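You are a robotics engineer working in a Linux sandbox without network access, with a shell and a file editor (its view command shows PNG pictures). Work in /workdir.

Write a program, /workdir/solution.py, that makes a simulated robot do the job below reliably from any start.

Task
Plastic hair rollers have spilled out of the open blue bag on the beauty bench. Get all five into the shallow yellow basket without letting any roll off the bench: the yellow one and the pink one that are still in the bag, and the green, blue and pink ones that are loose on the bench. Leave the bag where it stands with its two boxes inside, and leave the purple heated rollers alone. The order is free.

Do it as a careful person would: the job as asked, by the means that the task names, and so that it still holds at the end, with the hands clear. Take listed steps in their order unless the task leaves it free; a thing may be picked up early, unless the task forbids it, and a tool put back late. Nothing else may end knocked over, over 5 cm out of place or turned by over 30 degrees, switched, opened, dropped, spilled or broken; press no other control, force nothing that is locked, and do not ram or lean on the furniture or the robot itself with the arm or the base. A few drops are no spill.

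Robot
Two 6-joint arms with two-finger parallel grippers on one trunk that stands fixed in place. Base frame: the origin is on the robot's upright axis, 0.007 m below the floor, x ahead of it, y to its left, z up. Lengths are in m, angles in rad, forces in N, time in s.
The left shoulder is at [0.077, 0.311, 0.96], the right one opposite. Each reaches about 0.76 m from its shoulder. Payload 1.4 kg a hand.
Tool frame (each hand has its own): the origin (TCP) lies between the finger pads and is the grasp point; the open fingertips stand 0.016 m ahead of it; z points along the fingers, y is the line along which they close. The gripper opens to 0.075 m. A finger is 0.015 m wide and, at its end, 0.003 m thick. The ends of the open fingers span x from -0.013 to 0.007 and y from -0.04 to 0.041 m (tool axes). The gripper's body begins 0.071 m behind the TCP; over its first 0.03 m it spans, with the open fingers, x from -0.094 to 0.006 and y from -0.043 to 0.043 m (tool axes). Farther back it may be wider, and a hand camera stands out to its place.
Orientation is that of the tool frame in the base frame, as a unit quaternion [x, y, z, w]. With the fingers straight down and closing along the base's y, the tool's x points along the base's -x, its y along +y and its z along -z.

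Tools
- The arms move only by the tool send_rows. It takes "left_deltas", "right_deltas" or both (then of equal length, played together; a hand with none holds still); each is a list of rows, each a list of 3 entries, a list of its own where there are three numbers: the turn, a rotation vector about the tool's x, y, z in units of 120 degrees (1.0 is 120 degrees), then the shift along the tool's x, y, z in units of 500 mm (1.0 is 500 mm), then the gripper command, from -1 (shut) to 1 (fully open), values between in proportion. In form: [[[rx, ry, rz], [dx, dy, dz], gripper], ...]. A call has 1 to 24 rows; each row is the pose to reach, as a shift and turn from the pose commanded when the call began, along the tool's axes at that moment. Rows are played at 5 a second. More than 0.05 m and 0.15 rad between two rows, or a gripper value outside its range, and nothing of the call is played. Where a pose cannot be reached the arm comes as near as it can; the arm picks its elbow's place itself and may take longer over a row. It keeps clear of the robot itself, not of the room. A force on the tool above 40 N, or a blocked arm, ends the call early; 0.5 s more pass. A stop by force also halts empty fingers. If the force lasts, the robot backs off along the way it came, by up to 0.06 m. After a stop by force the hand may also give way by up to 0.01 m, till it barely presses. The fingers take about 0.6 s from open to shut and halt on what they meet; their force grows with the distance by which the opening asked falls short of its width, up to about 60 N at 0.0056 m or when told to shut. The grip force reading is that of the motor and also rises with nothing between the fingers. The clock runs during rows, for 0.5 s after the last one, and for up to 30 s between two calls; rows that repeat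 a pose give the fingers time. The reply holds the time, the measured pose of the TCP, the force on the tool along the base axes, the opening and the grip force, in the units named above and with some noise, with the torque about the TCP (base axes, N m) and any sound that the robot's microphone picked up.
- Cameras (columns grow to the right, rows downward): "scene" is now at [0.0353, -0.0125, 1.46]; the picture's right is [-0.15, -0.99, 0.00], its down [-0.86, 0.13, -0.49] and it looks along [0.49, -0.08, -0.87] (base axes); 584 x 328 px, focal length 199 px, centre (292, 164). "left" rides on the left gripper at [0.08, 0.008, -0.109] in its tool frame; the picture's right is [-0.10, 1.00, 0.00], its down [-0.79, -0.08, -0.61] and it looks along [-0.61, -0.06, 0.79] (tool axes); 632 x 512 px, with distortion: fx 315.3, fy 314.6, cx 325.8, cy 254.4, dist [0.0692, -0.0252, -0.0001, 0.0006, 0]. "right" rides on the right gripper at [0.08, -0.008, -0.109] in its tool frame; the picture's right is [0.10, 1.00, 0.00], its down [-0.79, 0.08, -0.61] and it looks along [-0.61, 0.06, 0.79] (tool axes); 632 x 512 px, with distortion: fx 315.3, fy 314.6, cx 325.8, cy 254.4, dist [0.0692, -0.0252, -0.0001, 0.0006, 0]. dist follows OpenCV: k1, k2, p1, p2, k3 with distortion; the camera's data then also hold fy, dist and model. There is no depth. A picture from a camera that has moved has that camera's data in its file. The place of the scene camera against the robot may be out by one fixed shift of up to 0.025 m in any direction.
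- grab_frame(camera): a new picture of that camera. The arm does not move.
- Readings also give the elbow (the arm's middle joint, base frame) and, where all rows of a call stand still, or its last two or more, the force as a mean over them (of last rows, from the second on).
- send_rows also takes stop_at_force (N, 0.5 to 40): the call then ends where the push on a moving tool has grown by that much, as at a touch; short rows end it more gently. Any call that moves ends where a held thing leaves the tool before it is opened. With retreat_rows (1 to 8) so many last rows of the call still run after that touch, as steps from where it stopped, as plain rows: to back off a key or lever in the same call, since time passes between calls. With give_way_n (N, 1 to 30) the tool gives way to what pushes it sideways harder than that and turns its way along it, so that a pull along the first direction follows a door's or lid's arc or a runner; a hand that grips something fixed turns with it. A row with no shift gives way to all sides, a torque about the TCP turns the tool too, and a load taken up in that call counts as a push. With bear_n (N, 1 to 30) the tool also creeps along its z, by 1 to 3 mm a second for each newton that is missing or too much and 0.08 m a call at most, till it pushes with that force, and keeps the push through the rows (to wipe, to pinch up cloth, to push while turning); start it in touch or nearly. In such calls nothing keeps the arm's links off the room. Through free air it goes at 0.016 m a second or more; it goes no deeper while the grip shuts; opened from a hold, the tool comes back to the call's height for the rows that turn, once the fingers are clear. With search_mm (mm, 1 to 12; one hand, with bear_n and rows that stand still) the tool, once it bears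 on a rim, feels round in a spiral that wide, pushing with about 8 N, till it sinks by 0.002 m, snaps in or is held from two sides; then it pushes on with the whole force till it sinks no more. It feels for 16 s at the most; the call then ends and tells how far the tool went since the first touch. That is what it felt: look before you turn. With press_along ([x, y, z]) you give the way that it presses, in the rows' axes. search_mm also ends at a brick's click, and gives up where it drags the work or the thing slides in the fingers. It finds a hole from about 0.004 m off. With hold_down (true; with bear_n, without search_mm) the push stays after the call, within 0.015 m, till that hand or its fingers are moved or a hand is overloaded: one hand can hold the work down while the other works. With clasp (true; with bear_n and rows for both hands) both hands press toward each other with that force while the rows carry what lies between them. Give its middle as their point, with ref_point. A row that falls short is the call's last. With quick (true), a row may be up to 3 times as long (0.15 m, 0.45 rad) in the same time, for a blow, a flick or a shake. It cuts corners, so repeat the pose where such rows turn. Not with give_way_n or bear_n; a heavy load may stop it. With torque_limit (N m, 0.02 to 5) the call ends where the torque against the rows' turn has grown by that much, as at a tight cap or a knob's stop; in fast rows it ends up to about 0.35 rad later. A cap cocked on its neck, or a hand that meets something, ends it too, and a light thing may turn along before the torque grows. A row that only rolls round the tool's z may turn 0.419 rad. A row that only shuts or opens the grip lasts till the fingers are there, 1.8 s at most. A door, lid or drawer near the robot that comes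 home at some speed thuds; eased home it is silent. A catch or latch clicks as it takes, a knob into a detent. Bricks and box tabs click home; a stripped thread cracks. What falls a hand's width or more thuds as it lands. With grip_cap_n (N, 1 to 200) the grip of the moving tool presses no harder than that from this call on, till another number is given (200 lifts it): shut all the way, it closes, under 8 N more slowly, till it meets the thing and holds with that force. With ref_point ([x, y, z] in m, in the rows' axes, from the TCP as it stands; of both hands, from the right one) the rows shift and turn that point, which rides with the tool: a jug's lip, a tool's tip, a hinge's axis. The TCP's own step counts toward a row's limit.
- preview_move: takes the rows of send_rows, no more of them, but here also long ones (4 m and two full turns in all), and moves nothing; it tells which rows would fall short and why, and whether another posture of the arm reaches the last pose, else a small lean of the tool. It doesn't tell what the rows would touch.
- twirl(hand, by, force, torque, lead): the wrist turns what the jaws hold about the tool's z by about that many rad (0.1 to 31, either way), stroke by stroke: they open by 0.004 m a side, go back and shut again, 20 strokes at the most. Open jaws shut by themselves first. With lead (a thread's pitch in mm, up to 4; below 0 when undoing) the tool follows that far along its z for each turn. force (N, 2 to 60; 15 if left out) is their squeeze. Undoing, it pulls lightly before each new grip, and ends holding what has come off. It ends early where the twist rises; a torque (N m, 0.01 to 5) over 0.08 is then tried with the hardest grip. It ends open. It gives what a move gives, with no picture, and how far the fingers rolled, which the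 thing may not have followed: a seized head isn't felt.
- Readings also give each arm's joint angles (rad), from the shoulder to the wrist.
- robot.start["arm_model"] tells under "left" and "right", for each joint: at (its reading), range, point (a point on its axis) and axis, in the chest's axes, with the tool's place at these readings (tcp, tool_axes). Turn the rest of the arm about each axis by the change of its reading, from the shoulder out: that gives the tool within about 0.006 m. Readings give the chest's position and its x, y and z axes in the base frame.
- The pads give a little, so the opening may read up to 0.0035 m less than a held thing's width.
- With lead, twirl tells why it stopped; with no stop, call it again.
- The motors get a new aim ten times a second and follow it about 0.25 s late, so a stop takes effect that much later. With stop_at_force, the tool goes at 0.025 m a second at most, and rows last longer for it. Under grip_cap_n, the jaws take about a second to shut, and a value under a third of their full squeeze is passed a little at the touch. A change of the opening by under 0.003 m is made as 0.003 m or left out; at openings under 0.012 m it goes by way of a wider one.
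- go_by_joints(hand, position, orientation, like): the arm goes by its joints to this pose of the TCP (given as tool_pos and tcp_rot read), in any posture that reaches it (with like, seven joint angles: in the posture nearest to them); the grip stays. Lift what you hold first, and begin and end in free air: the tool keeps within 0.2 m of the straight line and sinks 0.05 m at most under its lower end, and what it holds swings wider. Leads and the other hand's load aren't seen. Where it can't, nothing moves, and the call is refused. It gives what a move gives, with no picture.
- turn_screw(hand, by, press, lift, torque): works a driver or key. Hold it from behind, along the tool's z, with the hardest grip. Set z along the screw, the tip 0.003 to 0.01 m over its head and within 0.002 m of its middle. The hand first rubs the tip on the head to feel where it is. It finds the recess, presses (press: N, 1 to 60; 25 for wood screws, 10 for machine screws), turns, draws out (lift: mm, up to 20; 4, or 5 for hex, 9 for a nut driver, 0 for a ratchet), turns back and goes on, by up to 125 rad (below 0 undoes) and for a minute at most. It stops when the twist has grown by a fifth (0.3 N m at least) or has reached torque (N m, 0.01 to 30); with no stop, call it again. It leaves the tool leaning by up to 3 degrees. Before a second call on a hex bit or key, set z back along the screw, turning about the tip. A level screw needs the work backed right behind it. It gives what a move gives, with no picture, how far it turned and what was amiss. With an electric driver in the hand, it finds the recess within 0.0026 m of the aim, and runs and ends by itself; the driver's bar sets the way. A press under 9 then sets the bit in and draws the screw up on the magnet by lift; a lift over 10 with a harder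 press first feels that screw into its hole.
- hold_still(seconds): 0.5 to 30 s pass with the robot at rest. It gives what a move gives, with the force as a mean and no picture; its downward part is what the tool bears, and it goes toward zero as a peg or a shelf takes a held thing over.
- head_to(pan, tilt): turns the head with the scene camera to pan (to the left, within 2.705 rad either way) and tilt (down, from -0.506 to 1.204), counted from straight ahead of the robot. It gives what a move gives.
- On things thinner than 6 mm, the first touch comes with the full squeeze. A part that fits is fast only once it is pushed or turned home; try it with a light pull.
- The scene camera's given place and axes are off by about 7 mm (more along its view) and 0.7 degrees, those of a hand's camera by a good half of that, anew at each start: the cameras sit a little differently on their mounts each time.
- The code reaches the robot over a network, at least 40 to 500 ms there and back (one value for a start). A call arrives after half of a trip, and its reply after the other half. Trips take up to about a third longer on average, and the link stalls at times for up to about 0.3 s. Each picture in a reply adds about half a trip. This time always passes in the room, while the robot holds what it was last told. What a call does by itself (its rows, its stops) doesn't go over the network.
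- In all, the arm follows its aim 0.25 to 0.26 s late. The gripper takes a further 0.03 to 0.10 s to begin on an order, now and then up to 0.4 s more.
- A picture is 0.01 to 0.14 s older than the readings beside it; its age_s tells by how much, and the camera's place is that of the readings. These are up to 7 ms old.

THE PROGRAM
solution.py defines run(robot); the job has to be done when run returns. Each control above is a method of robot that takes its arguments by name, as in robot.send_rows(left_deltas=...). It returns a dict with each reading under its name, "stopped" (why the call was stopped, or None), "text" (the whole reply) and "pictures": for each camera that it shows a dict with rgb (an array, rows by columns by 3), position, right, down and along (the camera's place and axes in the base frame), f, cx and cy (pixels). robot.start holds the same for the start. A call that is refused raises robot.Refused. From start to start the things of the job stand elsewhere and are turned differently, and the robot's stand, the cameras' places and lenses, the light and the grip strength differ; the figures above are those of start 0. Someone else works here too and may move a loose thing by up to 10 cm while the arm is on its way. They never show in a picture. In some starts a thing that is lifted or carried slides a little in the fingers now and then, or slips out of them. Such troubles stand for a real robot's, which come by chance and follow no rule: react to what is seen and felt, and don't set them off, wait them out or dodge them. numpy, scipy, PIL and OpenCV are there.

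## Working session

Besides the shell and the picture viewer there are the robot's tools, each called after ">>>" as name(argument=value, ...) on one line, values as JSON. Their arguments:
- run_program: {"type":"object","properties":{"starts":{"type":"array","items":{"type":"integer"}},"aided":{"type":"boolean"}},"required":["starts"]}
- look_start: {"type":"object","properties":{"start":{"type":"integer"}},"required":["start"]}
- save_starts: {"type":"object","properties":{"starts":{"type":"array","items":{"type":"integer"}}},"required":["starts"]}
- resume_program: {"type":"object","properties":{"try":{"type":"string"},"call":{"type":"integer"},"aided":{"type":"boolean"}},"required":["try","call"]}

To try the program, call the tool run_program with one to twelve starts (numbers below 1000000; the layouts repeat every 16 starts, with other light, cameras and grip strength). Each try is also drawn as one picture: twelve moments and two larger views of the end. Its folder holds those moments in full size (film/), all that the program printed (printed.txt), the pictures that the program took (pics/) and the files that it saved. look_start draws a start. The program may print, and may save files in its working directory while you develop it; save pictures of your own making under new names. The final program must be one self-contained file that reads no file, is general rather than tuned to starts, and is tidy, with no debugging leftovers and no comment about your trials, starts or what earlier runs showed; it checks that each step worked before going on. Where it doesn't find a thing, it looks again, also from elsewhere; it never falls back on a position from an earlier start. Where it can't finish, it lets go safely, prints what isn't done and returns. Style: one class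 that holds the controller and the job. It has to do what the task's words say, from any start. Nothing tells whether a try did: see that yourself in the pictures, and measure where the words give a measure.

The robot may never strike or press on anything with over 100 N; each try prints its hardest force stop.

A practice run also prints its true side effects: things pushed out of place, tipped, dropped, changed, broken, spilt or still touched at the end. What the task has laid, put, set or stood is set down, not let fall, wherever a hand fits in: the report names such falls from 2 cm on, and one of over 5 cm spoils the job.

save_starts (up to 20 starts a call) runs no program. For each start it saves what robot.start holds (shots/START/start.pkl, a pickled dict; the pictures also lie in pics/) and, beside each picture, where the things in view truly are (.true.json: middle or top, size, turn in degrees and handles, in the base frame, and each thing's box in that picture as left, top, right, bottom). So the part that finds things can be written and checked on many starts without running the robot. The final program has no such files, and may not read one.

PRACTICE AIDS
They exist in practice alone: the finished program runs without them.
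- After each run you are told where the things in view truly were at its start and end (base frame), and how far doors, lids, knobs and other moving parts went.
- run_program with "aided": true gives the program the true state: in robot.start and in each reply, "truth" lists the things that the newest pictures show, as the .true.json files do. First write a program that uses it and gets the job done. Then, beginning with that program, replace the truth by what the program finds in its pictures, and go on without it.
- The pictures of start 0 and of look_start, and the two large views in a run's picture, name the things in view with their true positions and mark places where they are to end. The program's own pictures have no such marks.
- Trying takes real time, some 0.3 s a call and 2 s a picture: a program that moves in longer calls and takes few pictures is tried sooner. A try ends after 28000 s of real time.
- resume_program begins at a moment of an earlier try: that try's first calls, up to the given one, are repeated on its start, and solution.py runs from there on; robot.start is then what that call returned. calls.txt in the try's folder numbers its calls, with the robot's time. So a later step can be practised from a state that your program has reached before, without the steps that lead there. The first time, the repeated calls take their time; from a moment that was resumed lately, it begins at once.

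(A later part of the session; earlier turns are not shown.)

```bash
cd /workdir && wc -l core.py && sed -n 1,420p core.py
```

```text
1206 core.py
"""Puts the five plastic hair rollers into the yellow basket.

The rollers, the basket and the bag are found by fitting their outlines to coloured areas of the
pictures. A Kalman filter joins these fits and so also learns the height of the bench and the errors
of the head camera and of both arms. Grasps, spots in the basket and the ways between them are chosen
by the clearance of a model of the hand. Places are in the base frame, with z counted from the bench top.
"""
from itertools import product
from types import SimpleNamespace as Record

import cv2
import numpy as np
from scipy.spatial import cKDTree
from scipy.spatial.transform import Rotation

UP = np.array([0.0, 0.0, 1.0])
DEG = np.pi / 180
JOINTS = [0, 1, 3, 4, 5, 6]
# How far friction makes each joint trail its command.
TRAIL = np.array([0.002, 0.011, 0.006, 0.005, 0.002, 0.002])
FULL_OPEN = 0.075
GRIP_N = 15
GRIP_HEIGHT = 0.014
RADIUS, HALF = 0.016, 0.03
BASKET_FLOOR = 0.004
STAND_OFF = 0.065
HOVER = 0.075
BRUSH = 0.009
ATTEMPTS = 8
GOOD_MATCH = 0.72
SPOT_XS, SPOT_YS = np.linspace(-0.072, 0.072, 11), np.linspace(-0.037, 0.037, 7)
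HEAD_POSES = [(0.0, 0.92), (0.25, 0.85), (-0.25, 1.0)]
# Half length, half width, corner radius and height of the rim.
BASKET = (0.1095, 0.0746, 0.02, 0.05)
BAG = (0.135, 0.075, 0.04, 0.0724)
# The boxes in the bag's frame: middle, turn, half length and width, height of the top.
BOXES = [((0.076, 0.01, 0), 0.0, (0.04, 0.025), 0.068), ((-0.048, 0.009, 0), -7 * DEG, (0.065, 0.03), 0.085)]
# Hue from, hue to, saturation from, saturation to.
COLOURS = {
    "pink": [(335, 370, 0.24, 0.62)],
    "green": [(75, 140, 0.28, 1.0)],
    "blue": [(185, 220, 0.22, 1.0)],
    "yellow": [(36, 56, 0.52, 0.775), (31, 36, 0.63, 0.76)],
    "basket": [(31, 50, 0.68, 1.0)],
    "bag": [(220, 245, 0.36, 1.0)],
    "boxes": [(100, 160, 0.3, 1.0)],
    "handle": [(215, 290, 0.08, 0.36)],
    "bench": [(24, 46, 0.15, 0.5)],
}
# Cross sections of a finger from its tip back: tool z, least tool x, thickness.
FINGER = np.array([[0.016, -0.008, 0.003], [-0.006, -0.027, 0.008], [-0.031, -0.050, 0.016],
                   [-0.048, -0.072, 0.023], [-0.060, -0.095, 0.027], [-0.085, -0.095, 0.027]])


def turn(vector):
    return Rotation.from_rotvec(vector).as_matrix()


def turn_of(matrix):
    return Rotation.from_matrix(matrix).as_rotvec()


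def length(vectors):
    return np.sqrt(np.sum(np.square(vectors), axis=-1))


def unit(vectors):
    return vectors / (length(vectors)[..., None] + 1e-12)


def grid(*axes):
    return np.stack(np.meshgrid(*axes, indexing="ij"), -1).reshape(-1, len(axes))


def attitude(heading, tilt):
    """Tool axes with level jaws, the fingers tilted from straight down toward the heading."""
    angles = np.stack(np.broadcast_arrays(heading, np.pi - tilt), -1)
    return Rotation.from_euler("ZY", angles).as_matrix()


def ring(half_x, half_y, corner, z, count=32):
    a = (np.arange(count) + 0.5) * 2 * np.pi / count
    return np.c_[np.sign(np.cos(a)) * (half_x - corner) + corner * np.cos(a),
                 np.sign(np.sin(a)) * (half_y - corner) + corner * np.sin(a), np.full(count, z)]


def rim(half_x, half_y, corner, z):
    """A rounded rectangle with points along its straight sides too."""
    along = np.linspace(-0.8, 0.8, 7)
    return np.r_[ring(half_x, half_y, corner, z, 24), grid(along * (half_x - corner), [-half_y, half_y], [z]),
                 grid([-half_x, half_x], along * (half_y - corner), [z])]


def corner_distance(a, b):
    """Signed distance to the region where both a and b are negative."""
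    return np.hypot(np.maximum(a, 0), np.maximum(b, 0)) + np.minimum(np.maximum(a, b), 0)


def outside(vessel, points):
    """Level distance by which points lie outside the rim of the basket or bag."""
    half_x, half_y, corner, _ = vessel.size
    local = np.abs((points - vessel.centre) @ vessel.axes)
    return corner_distance(local[..., 0] - half_x + corner, local[..., 1] - half_y + corner) - corner


def wall_distance(vessel, points, thickness):
    return corner_distance(np.abs(outside(vessel, points) + thickness / 2) - thickness / 2, points[..., 2] - vessel.size[3])


def project(view, points):
    x = (points - view.eye) @ view.axes.T
    x = x[..., :2] / np.maximum(x[..., 2:], 0.01)
    r2 = np.minimum(np.sum(x * x, -1, keepdims=True), 2.5)
    return x * (1 + view.dist[0] * r2 + view.dist[1] * r2 * r2) * view.focal + view.middle


def in_front(view, points):
    return points[unit(points - view.eye) @ view.axes[2] > 0.25]


def sample(image, pixels, border=0):
    """Image values at an array of pixels, rows by columns by 2."""
    parts = np.array_split(pixels.astype(np.float32), 1 + len(pixels) // 30000)
    return np.concatenate([cv2.remap(image, p, None, cv2.INTER_LINEAR, borderValue=border) for p in parts])


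def fill_hull(image, pixels):
    cv2.fillConvexPoly(image, cv2.convexHull(np.round(pixels).astype(np.int32)), 1)
    return image


class RollerJob:
    def __init__(self, robot):
        self.robot = robot
        self.reading = robot.start
        self.state, self.cov = np.zeros(0), np.zeros((0, 0))
        self.bench = self.add_state([0.03])
        self.state[self.bench] = 0.78
        self.head = self.add_state([0.012] * 3 + [0.012] * 3)
        self.arms = [self.make_arm("left", 1), self.make_arm("right", -1)]
        self.basket = self.make_thing("basket", "basket", size=BASKET,
                                      shape=np.r_[rim(*BASKET), rim(0.1064, 0.071, 0.017, 0.001)])
        self.bag = self.make_thing("bag", "bag", size=BAG, shape=np.r_[rim(*BAG), rim(0.133, 0.073, 0.039, 0.003)])
        tube = np.vstack([ring(r, r, r, end * z) for r, z in ((0.0157, 0.0285), (0.0138, 0.0304)) for end in (-1, 1)])
        self.rollers = [
            self.make_thing(f"{colour} roller from the {origin}", colour, shape=tube, origin=origin,
                            fell=False, attempts=0, lookalikes=[], failed_axes=[])
            for colour, origin in (("pink", "bag"), ("yellow", "bag"),
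                                   ("green", "bench"), ("blue", "bench"), ("pink", "bench"))]
        t = np.linspace(0, np.pi, 60)
        tall = np.c_[0.034 * np.cos(t) + 0.055 * (1 - 2 * t / np.pi), np.full(60, -0.0295), 0.065 + 0.12 * np.sin(t)]
        short = np.c_[0.054 * np.cos(t), np.full(60, 0.05), 0.065 + 0.084 * np.sin(t)]
        self.handles = [(cKDTree(tall), 0.0145), (cKDTree(short), 0.012)]
        self.clutter = None

    def add_state(self, sigmas):
        index = len(self.state) + np.arange(len(sigmas))
        self.state = np.r_[self.state, np.zeros(len(sigmas))]
        self.cov = np.pad(self.cov, (0, len(sigmas)))
        self.cov[index, index] = np.square(sigmas)
        return index

    def make_thing(self, name, colour, size=None, **more):
        return Record(name=name, colour=colour, size=size, centre=None, axes=None, last=None, seen=False, proven=False,
                      index=self.add_state([1.0] * 6), **more)

    def make_arm(self, name, sign):
        model = {key: np.array(value) for key, value in self.reading["arm_model"][name].items()}
        chest = np.array(self.reading["chest position"])
        arm = Record(name=name, sign=sign, at=model["at"][JOINTS], limits=model["range"][JOINTS],
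                     points=model["point"][JOINTS] + chest, hinges=unit(model["axis"][JOINTS]),
                     tcp=model["tcp"] + chest, tool=model["tool_axes"].T,
                     shift=self.add_state([0.006] * 3), play=self.add_state(np.array([1.5, 1.5, 1.5, 3, 2, 3]) * DEG),
                     lead=np.zeros(6), opening=FULL_OPEN, held=None, parked=False, surveyed=False, lens_error=None)
        tcp, _, joints, _ = self.forward(arm, [0, 0, 0, 0, np.pi / 2, 0])
        arm.base = np.r_[joints[0, :2], joints[1, 2]]
        arm.links = np.diff(joints[:5], axis=0)
        arm.hand = np.array([tcp[0] - joints[5, 0], 0, tcp[2] - joints[4, 2]])
        place, axes = self.read_pose(arm)
        picture = self.reading["pictures"][name]
        arm.lens = (picture["position"] - place) @ axes
        arm.lens_axes = np.array([picture["right"], picture["down"], picture["along"]]) @ axes
        return arm

    # Kinematics

    @staticmethod
    def forward(arm, angles):
        """Tool place and axes, and the joints' points and axes, at these joint angles."""
        axes, shift, points, hinges = np.eye(3), np.zeros(3), [], []
        for point, hinge, step in zip(arm.points, arm.hinges, turn(arm.hinges * (angles - arm.at)[:, None])):
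            points.append(axes @ point + shift)
            hinges.append(axes @ hinge)
            shift, axes = shift + axes @ (point - step @ point), axes @ step
        return axes @ arm.tcp + shift, axes @ arm.tool, np.array(points), np.array(hinges)

    def inverse(self, arm, places, axes):
        """Joint readings at which the tool truly has these poses, and the spare length of the arm."""
        wrist = places + self.state[self.bench] * UP - self.state[arm.shift] - axes @ arm.hand - arm.base
        swing = np.arctan2(wrist[:, 1], wrist[:, 0])
        local = turn(-swing[:, None] * UP) @ axes
        pitch = np.arctan2(local[:, 0, 2], local[:, 2, 2]) % (2 * np.pi)
        yaw, roll = -np.arcsin(local[:, 1, 2].clip(-1, 1)), np.arctan2(local[:, 1, 0], local[:, 1, 1])
        out = length(wrist[:, :2]) - arm.links[0, 0] - arm.links[3, 2] * np.sin(pitch)
        up = wrist[:, 2] - arm.links[3, 2] * np.cos(pitch)
        upper, fore = length(arm.links[1:3])
        bend = np.arccos(((out ** 2 + up ** 2 - upper ** 2 - fore ** 2) / (2 * upper * fore)).clip(-1, 1))
        shoulder = np.arctan2(out, up) - np.arctan2(fore * np.sin(bend), upper + fore * np.cos(bend))
        elbow = bend + np.arctan2(-arm.links[2, 0], arm.links[2, 2])
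        angles = np.c_[-arm.sign * swing, shoulder, elbow, pitch - shoulder - elbow,
                       np.pi / 2 - arm.sign * yaw, -arm.sign * roll]
        return angles - self.state[arm.play], upper + fore - np.hypot(out, up)

    def reaches(self, arm, places, axes, margin=1.0):
        angles, spare = self.inverse(arm, places, axes)
        slack = np.minimum(angles - arm.limits[:, 0], arm.limits[:, 1] - angles).min(1)
        return (slack > 0.06 * margin) & (spare > 0.012 * margin)

    def joint_angles(self, arm):
        return np.array(self.reading[arm.name + "_joint angles"])[JOINTS]

    def read_pose(self, arm):
        return (np.array(self.reading[arm.name + "_tool_pos"]),
                Rotation.from_quat(self.reading[arm.name + "_tcp_rot"]).as_matrix())

    def pose(self, arm, read=None):
        """Where the tool truly is, by the errors learnt so far."""
        place, axes = read or self.read_pose(arm)
        angles = self.joint_angles(arm)
        told, true = self.forward(arm, angles), self.forward(arm, angles + self.state[arm.play])
        return (place + true[0] - told[0] + self.state[arm.shift] - self.state[self.bench] * UP,
                turn(turn_of(true[1] @ told[1].T @ axes)))

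    def width(self, arm):
        return self.reading[arm.name + "_width"]

    # Pictures

    def take_view(self, arm=None):
        """A new picture of a hand's camera, or of the head's, with its colour masks."""
        camera = arm.name if arm else "scene"
        view = self.make_view(self.robot.grab_frame(camera=camera)["pictures"][camera], arm)
        if arm and arm.lens_error is None:
            self.find_fingertips(view)
        self.find_colours(view)
        view.covered = np.zeros(view.rgb.shape[:2], np.float32)
        if arm:
            for finger in self.finger_sections(self.width(arm), FINGER[:, 0], 2):
                for k in range(len(FINGER) - 1):
                    fill_hull(view.covered, project(view, finger[k:k + 2].reshape(-1, 3) @ view.tool.T + view.tcp))
            body = grid([-0.095, 0.006], [-0.05, 0.05], [-0.062, -0.14])
            fill_hull(view.covered, project(view, body @ view.tool.T + view.tcp))
            view.covered = cv2.dilate(view.covered, np.ones((7, 7)))
        return view

    def make_view(self, picture, arm):
        view = Record(arm=arm, told_eye=np.array(picture["position"]),
                      told_axes=np.array([picture["right"], picture["down"], picture["along"]]),
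                      focal=np.array([picture["f"], picture.get("fy", picture["f"])]),
                      middle=np.array([picture["cx"], picture["cy"]]), dist=picture.get("dist", (0, 0)),
                      rgb=cv2.GaussianBlur(picture["rgb"].astype(np.float32) / 255, (0, 0), 0.9 if arm else 0.5))
        self.place_view(view)
        return view

    def place_view(self, view):
        """Gives the view the camera's true place and axes, by the errors learnt so far."""
        arm = view.arm
        if arm:
            axes = view.told_axes.T @ arm.lens_axes
            view.tcp, view.tool = self.pose(arm, (view.told_eye - axes @ arm.lens, axes))
            view.eye = view.tcp + view.tool @ (arm.lens + (0 if arm.lens_error is None else arm.lens_error))
            view.axes = arm.lens_axes @ view.tool.T
        else:
            view.eye = view.told_eye + self.state[self.head[:3]] - self.state[self.bench] * UP
            view.axes = view.told_axes @ turn(self.state[self.head[3:]]).T

    def find_fingertips(self, view):
        """Learns from the fingertips in the picture how the camera sits on its mount."""
        side = self.width(view.arm) / 2 + 0.0025
        tips = np.array([[0.005, -side, 0.016], [0.005, side, 0.016]]) @ view.tool.T + view.tcp
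        grey = np.median(view.rgb[450:500, 200:450], axis=(0, 1)) + 1e-3
        _, saturation, value = cv2.split(cv2.cvtColor(view.rgb * (grey[1] / grey), cv2.COLOR_RGB2HSV))
        dark = cv2.morphologyEx(np.uint8((saturation < 0.17) & (value < 0.42)), cv2.MORPH_OPEN, np.ones((3, 3)))
        expected, found = project(view, tips), []
        for left, top in expected.astype(int) - (45, 22):
            count, labels, stats, _ = cv2.connectedComponentsWithStats(dark[top:top + 100, left:left + 90])
            if count < 2:
                return
            rows, columns = np.nonzero(labels == 1 + stats[1:, cv2.CC_STAT_AREA].argmax())
            found.append([left + columns[rows < rows.min() + 6].mean(), top + rows.min()])
        slope = np.stack([(project(view, tips - 1e-4 * axis) - expected).ravel() / 1e-4 for axis in view.tool.T], 1)
        miss = (found - expected).ravel()
        error = np.linalg.lstsq(slope, miss, rcond=None)[0]
        if length(slope @ error - miss) < 4 and length(error) < 0.014:
            view.arm.lens_error = error
            self.place_view(view)

    @staticmethod
    def find_colours(view):
        """Balances the picture on the beige bench top and makes a mask for each colour."""
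        top = grid(np.arange(0.4, 0.8, 0.01), np.arange(-0.7, 0.7, 0.01), [0.0])
        pixels = sample(view.rgb, project(view, top[None]))[0] + 1e-3
        ratio = pixels / pixels[:, 1:2]
        beige = (np.abs(ratio - [1.2, 1, 0.8]) < [0.22, 1, 0.2]).all(1) & (pixels[:, 1] > 0.3)
        if beige.sum() > 30:
            gain = [1.17, 1, 0.78] / np.median(ratio[beige], 0) * 0.5 / np.median(pixels[beige, 1])
            view.rgb = view.rgb * np.float32(gain)
        hue, saturation, value = cv2.split(cv2.cvtColor(view.rgb, cv2.COLOR_RGB2HSV))
        view.masks = {}
        for name, ranges in COLOURS.items():
            within = np.any([((hue - low) % 360 < high - low) & (saturation > pale) & (saturation <= deep)
                             for low, high, pale, deep in ranges], 0)
            view.masks[name] = np.float32(within & (value > (0.26 if name == "bench" else 0.08)))

    def hidden(self, view, points, but=None):
        """Which points (rows by columns by 3) are out of the picture or behind the hand, a wall or a handle."""
        hidden = sample(view.covered, project(view, points), 1) > 0.5
        rays = view.eye - points
        for vessel in self.known([self.basket, self.bag], but):
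            share = ((vessel.size[3] - points[..., 2:]) / np.maximum(rays[..., 2:], 1e-6)).clip(0, 1)
            inside = np.array([outside(vessel, points + part * share * rays) < 0 for part in (0, 0.5, 1)])
            hidden |= inside.any(0) & ~inside.all(0)
        for bag, (arch, thickness) in product(self.known([self.bag], but), self.handles):
            local, toward_eye = (points - bag.centre) @ bag.axes, rays @ bag.axes
            share = (arch.data[0, 1] - local[..., 1:2]) / (toward_eye[..., 1:2] + 1e-9)
            crossing = local + share.clip(0, 1) * toward_eye
            hidden |= arch.query(crossing, distance_upper_bound=thickness)[0] < thickness
        return hidden

    def behind_rollers(self, view, points, but):
        toward_eye, behind = unit(view.eye - points), np.zeros(len(points), bool)
        for roller in self.known(self.rollers, but):
            balls = (roller.centre + np.outer([-0.018, 0, 0.018], roller.axes[:, 2]))[:, None] - points
            behind |= np.any((np.sum(balls * toward_eye, -1) > 0) & (length(np.cross(balls, toward_eye)) < 0.018), 0)
        return behind

    def coloured_share(self, view, thing):
        """How much of the place where the thing is believed to be shows its colour."""
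        if self.share_in_view(view, thing) == 0:
            return 0.0
        points = in_front(view, thing.shape @ thing.axes.T + thing.centre)
        area = fill_hull(np.zeros_like(view.covered), project(view, points))
        area *= 1 - view.covered
        return np.vdot(area, view.masks[thing.colour]) / max(area.sum(), 1)

    # Fitting outlines

    @staticmethod
    def outline(view, points, count=120):
        """Evenly spaced points on the outline of a convex body, and its outward normals in the picture."""
        pixels = project(view, points)
        hull = cv2.convexHull(pixels.astype(np.float32), returnPoints=False)[:, 0]
        hull = np.r_[hull, hull[0]]
        inside = pixels[hull].clip(-view.middle, 3 * view.middle)
        run = np.r_[0, np.cumsum(length(np.diff(inside, axis=0)) + 1e-9)]
        here, ahead = (np.stack([np.interp((np.arange(count) + lead) / count * run[-1], run, points[hull, k])
                                 for k in range(3)], -1) for lead in (0.5, 0.6))
        along = unit(project(view, ahead) - project(view, here))
        return here, np.c_[along[:, 1], -along[:, 0]]

    @staticmethod
    def edges(view, pixels, normals, colour, reach):
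        """How far along each normal the colour ends, and whether it clearly does."""
        steps = np.arange(-reach - 4, reach + 4.1, 0.5)
        lines = pixels[:, None] + normals[:, None] * steps[:, None]
        drop = cv2.filter2D(sample(view.masks[colour], lines), -1, np.r_[np.ones(6), 0, -np.ones(6)][None] / 6)
        rows = np.arange(len(pixels))
        best = np.argmax((drop - 0.3 * np.abs(steps) / reach)[:, 8:-8], 1) + 8
        around = lines[rows[:, None], best[:, None] + np.arange(-6, 7)]
        rgb = sample(view.rgb, around)
        own, change = unit(rgb[:, 0]), rgb[:, -1] - rgb[:, 0]
        change -= 0.92 * own * np.sum(change * own, 1, keepdims=True)  # mere shading is no edge
        weight = np.sum(np.diff(rgb, axis=1) * change[:, None], -1).clip(1e-9) ** 2
        offsets = steps[best] + weight @ (np.arange(12) / 2 - 2.75) / weight.sum(1)
        return offsets, (drop[rows, best] > 0.55) & (sample(view.covered, around, 1).max(1) < 0.5)

    def fit(self, view, thing, centre, axes, spread):
        """Moves a thing's outline, from a guess with this covariance, onto the edges of its colour."""
        prior, change = np.linalg.inv(spread), np.zeros(6)
        blur = np.sqrt(np.trace(spread[:3, :3])) * view.focal[0] / length(centre - view.eye)
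        widest = np.clip(blur, 4, 30 if view.arm else 6)
        for reach in np.round(np.geomspace(widest, 3 if view.arm else 2, 7)):
            middle = centre + change[:3]
            body = in_front(view, thing.shape @ (turn(change[3:]) @ axes).T + middle)
            if len(body) < 8:
                return Record(seen=0.0, quality=0.0)
            points, normals = self.outline(view, body)
            pixels = project(view, points)
            offsets, clear = self.edges(view, pixels, normals, thing.colour, reach)
            seen = sample(view.covered, (pixels + 3 * normals)[None], 1)[0] < 0.5
            seen &= ~(self.behind_rollers(view, points, thing) | self.hidden(view, points[None], thing)[0])
            moves = list(np.eye(3)) + [np.cross(axis, points - middle) for axis in np.eye(3)]
            slope = np.stack([np.sum((project(view, points + 1e-5 * m) - pixels) * normals, 1) for m in moves], 1) / 1e-5
            step, scale = np.zeros(6), max(reach / 3, 0.8)
            for _ in range(4):
                weight = (clear & seen) / (1 + ((offsets - slope @ step) / scale) ** 2) ** 2 / min(2 * scale, 4) ** 2
                information = slope.T @ (slope * weight[:, None])
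                step = np.linalg.solve(information + prior, slope.T @ (weight * offsets) - prior @ change)
            change += step
        agree = clear & seen & (np.abs(offsets - slope @ step) < (1.6 if view.arm else 1.0))
        return Record(centre=centre + change[:3], axes=turn(change[3:]) @ axes, information=information,
                      seen=seen.mean(), quality=agree.mean() / max(seen.mean(), 0.12 if thing.size else 0.3))

    # The filter

    def sensitivity(self, view, thing):
        """How the pose in which the view shows the thing depends on the state."""
        matrix = np.zeros((6, len(self.state)))
        matrix[:, thing.index] = np.eye(6)
        matrix[2, self.bench] = 1
        if view.arm:
            _, _, pivots, hinges = self.forward(view.arm, self.joint_angles(view.arm) + self.state[view.arm.play])
            pivots, shift, turns = pivots - self.state[self.bench] * UP, view.arm.shift, view.arm.play
        else:
            pivots, hinges, shift, turns = view.eye, np.eye(3), self.head[:3], self.head[3:]
        matrix[:3, shift] = -np.eye(3)
        matrix[:, turns] = -np.c_[np.cross(hinges, thing.centre - pivots), hinges].T
        return matrix

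    def absorb(self, view, thing, fit):
```

```bash
cd /workdir && sed -n 420,820p core.py
```

```text
    def absorb(self, view, thing, fit):
        """Takes a fit into the filter; False where it doesn't agree with what is known.

        A good fit from close by proves that the thing is no lookalike.
        """
        matrix = self.sensitivity(view, thing)
        miss = np.r_[fit.centre - thing.centre, turn_of(fit.axes @ thing.axes.T)]
        ray = np.r_[fit.centre - view.eye, 0, 0, 0]
        size_error = 0.5 * length(ray) / view.focal[0] / np.ptp(thing.shape[:, 1])
        noise = (3 * np.linalg.inv(fit.information + np.eye(6)) + np.outer(ray, ray) * size_error ** 2
                 + np.diag([0.0005] * 3 + [0.004 + size_error] * 3) ** 2) / fit.seen
        trust = np.linalg.inv(matrix @ self.cov @ matrix.T + noise)
        if miss @ trust @ miss > 30:
            return False
        gain = self.cov @ matrix.T @ trust
        change = gain @ miss
        self.state += change
        self.cov -= gain @ matrix @ self.cov
        self.cov = (self.cov + self.cov.T) / 2
        for other in self.known(self.rollers + [self.basket, self.bag]):
            other.centre = other.centre + change[other.index[:3]]
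            other.axes = turn(change[other.index[3:]]) @ other.axes
        self.place_view(view)
        thing.seen = True
        thing.proven |= length(ray) < 0.4 and fit.quality > 0.8 and fit.seen > 0.5
        return True

    def assume(self, thing, centre, axes, sigmas):
        """Forgets where the thing was and gives it this pose."""
        thing.centre, thing.axes, thing.proven = centre, axes, False
        self.cov[thing.index] = 0
        self.cov[:, thing.index] = 0
        self.cov[thing.index, thing.index] = np.square(sigmas)

    @staticmethod
    def forget(thing):
        if thing.centre is not None:
            thing.last, thing.centre, thing.proven = thing.centre, None, False

    @staticmethod
    def known(things, but=None):
        return [thing for thing in things if thing.centre is not None and thing is not but]

    # Finding things

    def confirm(self, view, thing, strict=False):
        """Whether the view shows the thing where it is believed to be; if so, learns from it."""
        if thing.centre is None or self.share_in_view(view, thing) < 0.1:
            return False
        matrix = self.sensitivity(view, thing)
        spread = 4 * matrix @ self.cov @ matrix.T + np.diag([0.003] * 3 + [0.02] * 3) ** 2
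        fit = self.fit(view, thing, thing.centre, thing.axes, spread)
        return fit.quality > (GOOD_MATCH if strict else 0.55) and self.absorb(view, thing, fit)

    @staticmethod
    def share_in_view(view, thing):
        points = in_front(view, thing.shape @ thing.axes.T + thing.centre)
        if len(points) == 0:
            return 0.0
        return np.sum(1 - sample(view.covered, project(view, points[None]), 1)) / len(thing.shape)

    def seek_vessel(self, view, vessel, quality):
        """Looks for the basket or the bag near its last place or, without one, round its largest patch of colour."""
        mask = view.masks[vessel.colour]
        around = vessel.centre
        if around is None:
            cells = grid(np.arange(0.25, 0.85, 0.01), np.arange(-0.7, 0.7, 0.01), [0.04]).reshape(60, 140, 3)
            amount = cv2.GaussianBlur(sample(mask, project(view, cells)), (0, 0), 7, borderType=cv2.BORDER_CONSTANT)
            around = cells.reshape(-1, 3)[amount.argmax()]
        neutral = view.covered + sum(view.masks[name] for name in ("pink", "green", "blue", "boxes", "handle"))
        worth = cv2.resize(np.where(mask > 0, 1, np.minimum(neutral, 1) - 1), None, fx=0.25, fy=0.25,
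                           interpolation=cv2.INTER_AREA)
        steps = np.arange(-0.12, 0.121, 0.02)
        centres = around * [1, 1, 0] + grid(steps, steps, [0.0])
        guesses = []
        for axes in turn(np.arange(0, 180, 15)[:, None] * DEG * UP):
            corners = (project(view, centres[:, None] + vessel.shape[::2] @ axes.T) - 1.5) / 4
            scores = [np.vdot(worth, fill_hull(np.zeros_like(worth), c)) for c in corners]
            guesses.append((max(scores), centres[np.argmax(scores)], axes))
        lean = 0.05 if view.arm else 0.015
        spread = np.diag([0.03, 0.03, 0.03, lean, lean, 0.2]) ** 2
        fit = max((self.fit(view, vessel, centre, axes, spread)
                   for _, centre, axes in sorted(guesses, key=lambda guess: -guess[0])[:3]),
                  key=lambda f: f.quality * f.seen)
        if fit.quality < quality or fit.seen < 0.6:
            return False
        yaw = np.arctan2(fit.axes[1, 0], fit.axes[0, 0])
        if vessel is self.bag:
            tall = self.handles[0][0].data
            shown = [sample(view.masks["handle"], project(view, (tall * flip @ fit.axes.T + fit.centre)[None])).mean()
                     for flip in ([1, 1, 1], [-1, -1, 1])]
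            reverse = shown[1] > shown[0]
        else:
            reverse = vessel.centre is not None and fit.axes[:, 0] @ vessel.axes[:, 0] < 0
        if reverse:
            yaw, fit.axes = yaw + np.pi, fit.axes * [-1, -1, 1]
        contents = [(roller, (roller.centre - vessel.centre) @ vessel.axes, vessel.axes.T @ roller.axes)
                    for roller in self.known(self.rollers) if outside(vessel, roller.centre) < 0]
        self.assume(vessel, fit.centre * [1, 1, 0], turn(yaw * UP), [0.1, 0.1, 0.0005, 0.002, 0.002, 0.3])
        found = self.absorb(view, vessel, fit)
        for roller, centre, axes in contents:
            if not self.confirm(view, roller, strict=True):
                self.assume(roller, vessel.centre + vessel.axes @ centre, vessel.axes @ axes, [0.008] * 3 + [0.05] * 3)
        return found

    def roller_scores(self, view, colour, centres, along):
        """For each guess of a roller: the share of its inside that has the colour, less that of its surround."""
        ray = unit(centres - view.eye)
        across = unit(np.cross(along, ray))
        depth, foreshortening = np.cross(ray, across), np.abs(np.sum(along * ray, 1, keepdims=True))
        a = (np.arange(8) + 0.5) * np.pi / 4
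        sideways, endways = np.r_[np.cos(a), 1, 1, 1, -1, -1, -1], np.r_[np.sin(a), np.zeros(6)]
        spine = centres[:, None] + along[:, None] * HALF * np.r_[np.sign(np.sin(a)), [-0.6, 0, 0.6] * 2][:, None]
        core, skin, surround = (spine + across[:, None] * ((RADIUS + grow) * sideways)[:, None]
                                + depth[:, None] * ((RADIUS * foreshortening + grow) * endways)[..., None]
                                for grow in (-0.012, -0.005, 0.007))
        inside = np.concatenate([core, skin], 1)
        shown = ~self.hidden(view, inside)
        mask = view.masks[colour]
        return (np.sum(sample(mask, project(view, inside)) * shown, 1) / np.maximum(shown.sum(1), 14)
                - sample(mask, project(view, surround)).mean(1))

    def roller_guesses(self, view, roller, cells):
        """The best few resting poses of a roller over these cells of the bench: score, centre, axis."""
        in_bag, in_basket = outside(self.bag, cells), outside(self.basket, cells)
        feet = [cells[(in_bag > 0.008) & (in_basket > 0.008)], cells[in_basket < -0.012] + BASKET_FLOOR * UP]
        told_from_boxes = roller.colour != "green"
        feet += [cells[(in_bag < -0.004) & told_from_boxes] + height * UP for height in (0.076, 0.01)]
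        habit = 0.05 if view.arm or roller.fell else 0.3  # the head's picture is too coarse to tell poses well apart
        bonus = np.repeat([0, 0, 0, -habit], [len(f) for f in feet])
        feet, guesses = np.vstack(feet), []
        nearby = cv2.dilate(view.masks[roller.colour], np.ones((5, 5)))
        taken = [other.centre for other in self.known(self.rollers, but=roller) if other.colour == roller.colour]
        for axis in [UP] + [np.array([np.cos(a), np.sin(a), 0]) for a in np.arange(0, 180, 20) * DEG]:
            centres = feet + UP * (HALF if axis[2] else RADIUS)
            likely = sample(nearby, project(view, (centres + (0.022 if axis[2] else 0.008) * UP)[:, None]))[:, 0] > 0.5
            for place in taken + roller.lookalikes:
                likely &= length(np.cross(unit(centres - view.eye), place - view.eye)) > 0.018
            if likely.any():
                centres = centres[likely]
                scores = self.roller_scores(view, roller.colour, centres, np.tile(axis, (len(centres), 1)))
                scores = np.where(scores > 0.42, scores + bonus[likely] + habit * axis[2], -1)
                for _ in range(2):
                    best = centres[scores.argmax()]
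                    guesses.append((scores.max(), best, axis))
                    scores[length(centres - best) < 0.03] = -1
        return sorted((guess for guess in guesses if guess[0] > 0), key=lambda guess: -guess[0])[:5]

    def seek_roller(self, view, roller, around=None, radius=0.14, evidence=0.3):
        """Looks for a roller, standing or lying, round a place or wherever the arms reach."""
        cells = grid(np.arange(0.24, 0.88, 0.004), np.arange(-0.8, 0.8, 0.004), [0.0])
        cells = cells[np.any([length(cells[:, :2] - arm.base[:2]) < 0.79 for arm in self.arms], 0)]
        if around is not None:
            cells = cells[length((cells - around)[:, :2]) < radius]
        finds = []
        for score, centre, axis in self.roller_guesses(view, roller, cells):
            axes = turn(np.cross(UP, axis) * np.pi / 2)
            lean = 0.15 if view.arm else 0.03
            spread = np.diag([0.008, 0.008, 0.015 if view.arm else 0.003, lean, lean, 0.25]) ** 2
            fit = self.fit(view, roller, centre, axes, spread)
            if fit.quality > (GOOD_MATCH if view.arm else 0.6) and fit.quality * fit.seen > evidence:
                finds.append((score + fit.quality, centre[2], fit))
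        for _, height, fit in sorted(finds, key=lambda find: -find[0])[:1]:
            axis = fit.axes[:, 2]
            resting = UP if axis[2] > 0.7 else unit(axis * [1, 1, 0])
            propped = resting @ axis < np.cos(12 * DEG)
            unsure = propped or outside(self.bag, fit.centre) < 0 or abs(fit.centre[2] - height) > 0.01
            lean = 0.3 if propped else 0.015
            self.assume(roller, np.r_[fit.centre[:2], height], turn(np.cross(axis, resting)) @ fit.axes,
                        [0.05, 0.05, 0.015 if unsure else 0.001, lean, lean, 0.3])
            self.absorb(view, roller, fit)
        return bool(finds)

    def map_clutter(self, view):
        """Notes whatever else stands on the bench, as columns up to where the bench shows behind them."""
        other = 1 - view.masks["bench"]
        for thing in self.known(self.rollers + [self.basket, self.bag]):
            outline = fill_hull(np.zeros_like(other), project(view, thing.shape @ thing.axes.T + thing.centre))
            other *= 1 - cv2.dilate(outline, np.ones((5, 5)))
        other *= 1 - cv2.dilate(view.masks["handle"], np.ones((5, 5)))
        heights = np.arange(0.004, 0.13, 0.008)
        columns = grid(np.arange(0.25, 0.95, 0.006), np.arange(-0.7, 0.7, 0.006), heights).reshape(-1, len(heights), 3)
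        filled = np.cumprod(sample(other, project(view, columns)) > 0.5, axis=1) > 0
        self.clutter = cKDTree(columns[filled])

    def look_over_bench(self, pan, tilt, anywhere):
        """Finds the things with the head's camera, both arms out of its way; lost rollers near by or anywhere."""
        for arm in reversed(self.arms):
            self.park(arm)
        turned = length(np.subtract(self.reading["head pan, tilt"], (pan, tilt)))
        if turned > 0.02:
            self.reading = self.robot.head_to(pan=pan, tilt=tilt)
            self.cov[self.head, self.head] += (0.015 * turned) ** 2
        view = self.take_view()
        for vessel in (self.basket, self.bag):
            if not self.confirm(view, vessel):
                self.seek_vessel(view, vessel, 0.7 if vessel.seen else 0.55)
            if not vessel.seen:
                return False
        for roller in [r for r in self.rollers if not self.confirm(view, r)]:
            if self.in_basket(roller):
                continue
            roller.seen = False
            if not roller.proven:
                self.forget(roller)
                near = self.bag.centre if roller.last is None and roller.origin == "bag" else roller.last
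                if not self.seek_roller(view, roller, near, 0.16) and anywhere:
                    self.seek_roller(view, roller, evidence=0.6)
        self.map_clutter(view)
        return True

    def look(self, arm, target, spot=None):
        """Updates all that a hand's camera shows; target.seen then tells whether it was at its place or the spot."""
        view = self.take_view(arm)
        if arm.held:
            self.check_hold(view)
        target.seen = False
        wanted = None if target.size or self.in_basket(target) else target
        things = [target] + self.known([self.basket, self.bag] + self.rollers, but=target)
        missed = [thing for thing in things if not self.confirm(view, thing, thing is wanted)]
        for thing in missed:
            if self.confirm(view, thing, thing is wanted):
                continue
            if thing.size:
                if thing is target or self.share_in_view(view, thing) > 0.9:
                    self.seek_vessel(view, thing, 0.6 if thing is target else GOOD_MATCH)
            elif thing.centre is not None:
                evidence = 0.4 if thing is target else 0.5 if self.in_basket(thing) else 0.7
                self.seek_roller(view, thing, thing.centre, evidence=evidence)
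        if wanted and not wanted.seen and spot is not None and not self.seek_roller(view, wanted, spot, 0.16, 0.4):
            self.seek_roller(view, wanted, spot, 0.35, 0.8)
        return view

    def check_hold(self, view):
        """Measures how the roller sits in the fingers, and masks it out of the view."""
        held = view.arm.held
        unmoved, slid = (self.fit(view, held.roller, view.tcp + view.tool @ held.centre, view.tool @ held.axes,
                                  np.kron(np.eye(2), view.tool) @ np.diag(sigmas) ** 2 @ np.kron(np.eye(2), view.tool.T))
                         for sigmas in ([0.002] * 3 + [0.04] * 3, [0.01, 0.0015, 0.01, 0.04, 0.35, 0.04]))
        fit = slid if slid.quality > unmoved.quality + 0.2 else unmoved
        if fit.quality > 0.6:
            held.centre, held.axes = (fit.centre - view.tcp) @ view.tool, view.tool.T @ fit.axes
        points = (1.15 * held.roller.shape @ held.axes.T + held.centre) @ view.tool.T + view.tcp
        fill_hull(view.covered, project(view, points))

    # Clearance

    @staticmethod
    def finger_sections(opening, depths, count):
        """Points on both fingers in the tool frame: finger by depth by point by 3."""
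        least, thick = (np.interp(-depths, -FINGER[:, 0], FINGER[:, k])[:, None] for k in (1, 2))
        share, face = grid(np.linspace(0, 1, count), [0, 1]).T
        x, y = 0.006 + (least - 0.006) * share, opening / 2 + thick * face
        return np.array([np.stack(np.broadcast_arrays(x, side * y, depths[:, None]), -1) for side in (-1, 1)])

    def hand_balls(self, arm, opening):
        """The hand as balls in the tool frame: x, y, z, radius."""
        depths = np.array([0.016, 0.008, 0.0, -0.01, -0.02, -0.032, -0.046, -0.06, -0.085])
        fingers = self.finger_sections(opening, depths, 3).reshape(-1, 3)
        body = grid([-0.08, -0.044, -0.008], [-0.028, 0, 0.028], [-0.08], [0.016])
        wrist = grid([-0.044], [0], [-0.12, -0.16, -0.2], [0.032])
        stick = grid([0.0, 0.02, 0.04, 0.06], [arm.lens[1]], [-0.116], [0.008])
        camera = np.r_[arm.lens - 0.011 * arm.lens_axes[2], 0.019]
        return np.vstack([np.pad(fingers, ((0, 0), (0, 1))), body, wrist, stick, camera])

    def distance(self, points, but=None):
        """Distance from points to the basket's wall, the bag and the rollers, up to 0.06 m."""
        flat = points.reshape(-1, 3)
        gap = wall_distance(self.basket, flat, 0.006).clip(None, 0.06)
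        near = np.nonzero(length(flat - self.bag.centre - 0.07 * UP) < 0.22)[0]
        local = (flat[near] - self.bag.centre) @ self.bag.axes
        parts = [gap[near], wall_distance(self.bag, flat[near], 0.016)]
        parts += [arch.query(local, distance_upper_bound=0.075)[0] - thickness for arch, thickness in self.handles]
        for middle, yaw, halves, top in BOXES:
            beyond = np.abs((local - middle) @ turn(yaw * UP))[:, :2] - halves
            parts.append(corner_distance(corner_distance(*beyond.T), local[:, 2] - top))
        gap[near] = np.min(parts, 0)
        for roller in self.known(self.rollers, but=but):
            near = np.nonzero(length(flat - roller.centre) < 0.09)[0]
            local = (flat[near] - roller.centre) @ roller.axes
            gap[near] = np.minimum(gap[near], corner_distance(length(local[:, :2]) - RADIUS, np.abs(local[:, 2]) - HALF))
        return gap.reshape(points.shape[:-1])

    def clearance(self, arm, places, axes, opening, but=None, held=None):
        """Least room round the hand, and what it holds, in each pose."""
        balls = self.hand_balls(arm, opening)
        points = places[:, None] + balls[:, :3] @ axes.transpose(0, 2, 1)
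        gap = np.minimum(self.distance(points, but), points[..., 2] + 0.01 * (balls[:, 2] > 0)) - balls[:, 3]
        loose = self.clutter.query(points, distance_upper_bound=0.06)[0] - balls[:, 3]
        room = np.minimum(gap.min(1), 0.006 + 0.6 * loose.min(1).clip(0))  # the clutter is only roughly known
        if held:
            skin = np.vstack([ring(RADIUS, RADIUS, RADIUS, z, 8) for z in (-HALF, 0, HALF)]) @ held.axes.T + held.centre
            room = np.minimum(room, self.distance(places[:, None] + skin @ axes.transpose(0, 2, 1), but).min(1))
        return room

    # Planning

    @staticmethod
    def stand_off(axes, height=STAND_OFF):
        """The shift from a grasp back to where the hand looks at it."""
        back = 0.35 * UP - axes[..., 2]
        return back * height / back[..., 2:]

    @staticmethod
    def bearing(arm, places):
        return np.arctan2(places[..., 1] - arm.base[1], places[..., 0] - arm.base[0])

    @staticmethod
    def tightness(room):
        return (np.maximum(0.016 - room, 0) / 0.004) ** 2

    @staticmethod
    def standing_grasps(axis, bearing):
        heading, tilt, opening, deep, high = grid(bearing + np.arange(-72, 73, 12) * DEG, np.arange(10, 67, 4) * DEG,
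                                                  [0.064, 0.054], [0.002, -0.004], [0, 0.006]).T
        ahead = np.c_[np.cos(heading), np.sin(heading), 0 * heading]
        return Record(heading=heading, tilt=tilt, axes=attitude(heading, tilt), opening=opening,
                      offset=np.outer(GRIP_HEIGHT + high, axis) + deep[:, None] * ahead, span=0 * tilt + 2 * RADIUS,
                      cost=((tilt - 34 * DEG) / 0.35) ** 2 + 150 * (0.064 - opening) - 250 * deep + 400 * high)

    @staticmethod
    def lying_grasps(axis):
        tilts = np.arange(-18, 63, 8) * DEG
        quarter, tilt, skew, roll, along, opening, span = np.r_[
            grid([0, 2], tilts, np.arange(-30, 31, 15) * DEG, [-0.26, 0, 0.26], np.linspace(-0.02, 0.02, 5),
                 [0.06, 0.048], [2 * RADIUS]),
            grid([1, 3], tilts, [0], [0], [0], [FULL_OPEN], [2 * HALF])].T
        heading = np.arctan2(axis[1], axis[0]) + quarter * np.pi / 2 + skew
        play = opening - span - 0.02 * np.abs(skew)
        return Record(heading=heading, tilt=tilt, axes=turn(np.outer(roll, axis)) @ attitude(heading, tilt),
                      opening=opening, offset=np.outer(along, axis) + 0.006 * UP, span=span,
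                      cost=((tilt - 18 * DEG) / 0.35) ** 2 + (skew / 0.2) ** 2 + (roll / 0.15) ** 2
                      + 100 * np.abs(along) + ((0.028 - play) / 0.008) ** 2 + 3 * (quarter % 2))

    def plan_grasps(self, arm, roller):
        """The best grasp of this arm for each tilt; where there is no other, one that brushes past something."""
        axis = roller.axes[:, 2] * np.copysign(1, roller.axes[2, 2])
        bearing, standing = self.bearing(arm, roller.centre), axis[2] > 0.9
        options = self.standing_grasps(axis, bearing) if standing else self.lying_grasps(axis)
        places, axes, back = roller.centre + options.offset, options.axes, self.stand_off(options.axes)
        able = np.all([self.reaches(arm, places + shift, axes) for shift in (0, back, 0.02 * UP)], 0)
        room = np.where(able, 1.0, -1.0)
        for opening, share in product(np.unique(options.opening), (0, 0.3, 0.65, 1)):
            k = (room > -BRUSH) & (options.opening == opening)
            if k.any():
                room[k] = np.minimum(room[k], self.clearance(arm, places[k] + share * back[k], axes[k], opening, roller))
        cost = options.cost + 4 * (1 - np.cos(options.heading - bearing)) + self.tightness(room) + 20 * (room < 0.001)
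        for failed in roller.failed_axes:
            cost += 10 * (length(turn_of(axes @ failed.T)) < 0.2)
        best = {}
        for k in np.argsort(cost):
            if room[k] > -BRUSH and options.tilt[k] not in best:
                best[options.tilt[k]] = Record(
                    arm=arm, roller=roller, offset=options.offset[k], axes=axes[k], tilt=options.tilt[k],
                    opening=options.opening[k], span=options.span[k], lift=0.025 * UP if standing else back[k],
                    cost=cost[k], room=room[k])
        return list(best.values())

    def room_to_set_down(self, arm, held, places, axes):
        return np.min([self.clearance(arm, places + rise * UP, axes, held.span + 0.016, held.roller, held)
                       for rise in (0, 0.03)], 0)

    @staticmethod
    def resting_place(held, foot, axes):
        """Where the hand, with these axes, has to be for the held roller to rest on the given point."""
        upright = np.abs(axes[..., 2, :] @ held.axes[:, 2]).clip(0, 1)[..., None]
        return foot + UP * (HALF * upright + RADIUS * np.sqrt(1 - upright ** 2)) - axes @ held.centre

    def spot_options(self, arm, held, tilt):
        """The poses of the hand, at this tilt, that set the held roller down on a spot of the basket."""
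        local = grid(SPOT_XS, SPOT_YS, [BASKET_FLOOR])
        feet = self.basket.centre + local @ self.basket.axes.T
        spot, swivel = grid(np.arange(len(feet)), np.arange(-45, 46, 15)).T
        axes = attitude(self.bearing(arm, feet[spot]) + swivel * DEG, tilt)
        places = self.resting_place(held, feet[spot], axes)
        able = self.reaches(arm, places, axes) & self.reaches(arm, places + HOVER * UP, axes)
        if not able.any():
            return None
        spot, swivel, places, axes = spot[able], swivel[able], places[able], axes[able]
        room = self.room_to_set_down(arm, held, places, axes)
        return Record(feet=feet, spot=spot, local=local[spot], places=places, axes=axes, room=room,
                      cost=self.tightness(room) + 3 * (1 - np.cos(swivel * DEG)))

    def likely_hold(self, roller):
        """The arm, hold and tilt with which a waiting roller will probably be carried."""
        arm = min(self.arms, key=lambda a: length(a.base - roller.centre))
        tilts = np.arange(34, 63, 4) * DEG
        axes = attitude(self.bearing(arm, roller.centre), tilts)
        k = np.argmax(self.reaches(arm, np.tile(roller.centre, (len(tilts), 1)), axes))
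        return arm, Record(roller=roller, centre=-GRIP_HEIGHT * axes[k, 2], axes=axes[k].T, span=2 * RADIUS), tilts[k]

    def burdens(self):
        """For each spot of the basket: how cramped a roller on it leaves those that are still to come."""
        total, load = np.zeros(1), np.zeros((1, len(SPOT_XS) * len(SPOT_YS)))
        for roller in reversed(self.waiting()):
            arm, held, tilt = self.likely_hold(roller)
            options = self.spot_options(arm, held, tilt)
            if options is None:
                continue
            balls = np.r_[self.hand_balls(arm, held.span + 0.016), [[*held.centre, RADIUS]]]
            above = options.places[0, 2] + balls[:, :3] @ options.axes[0, 2] - 2 * HALF - BASKET_FLOOR
```

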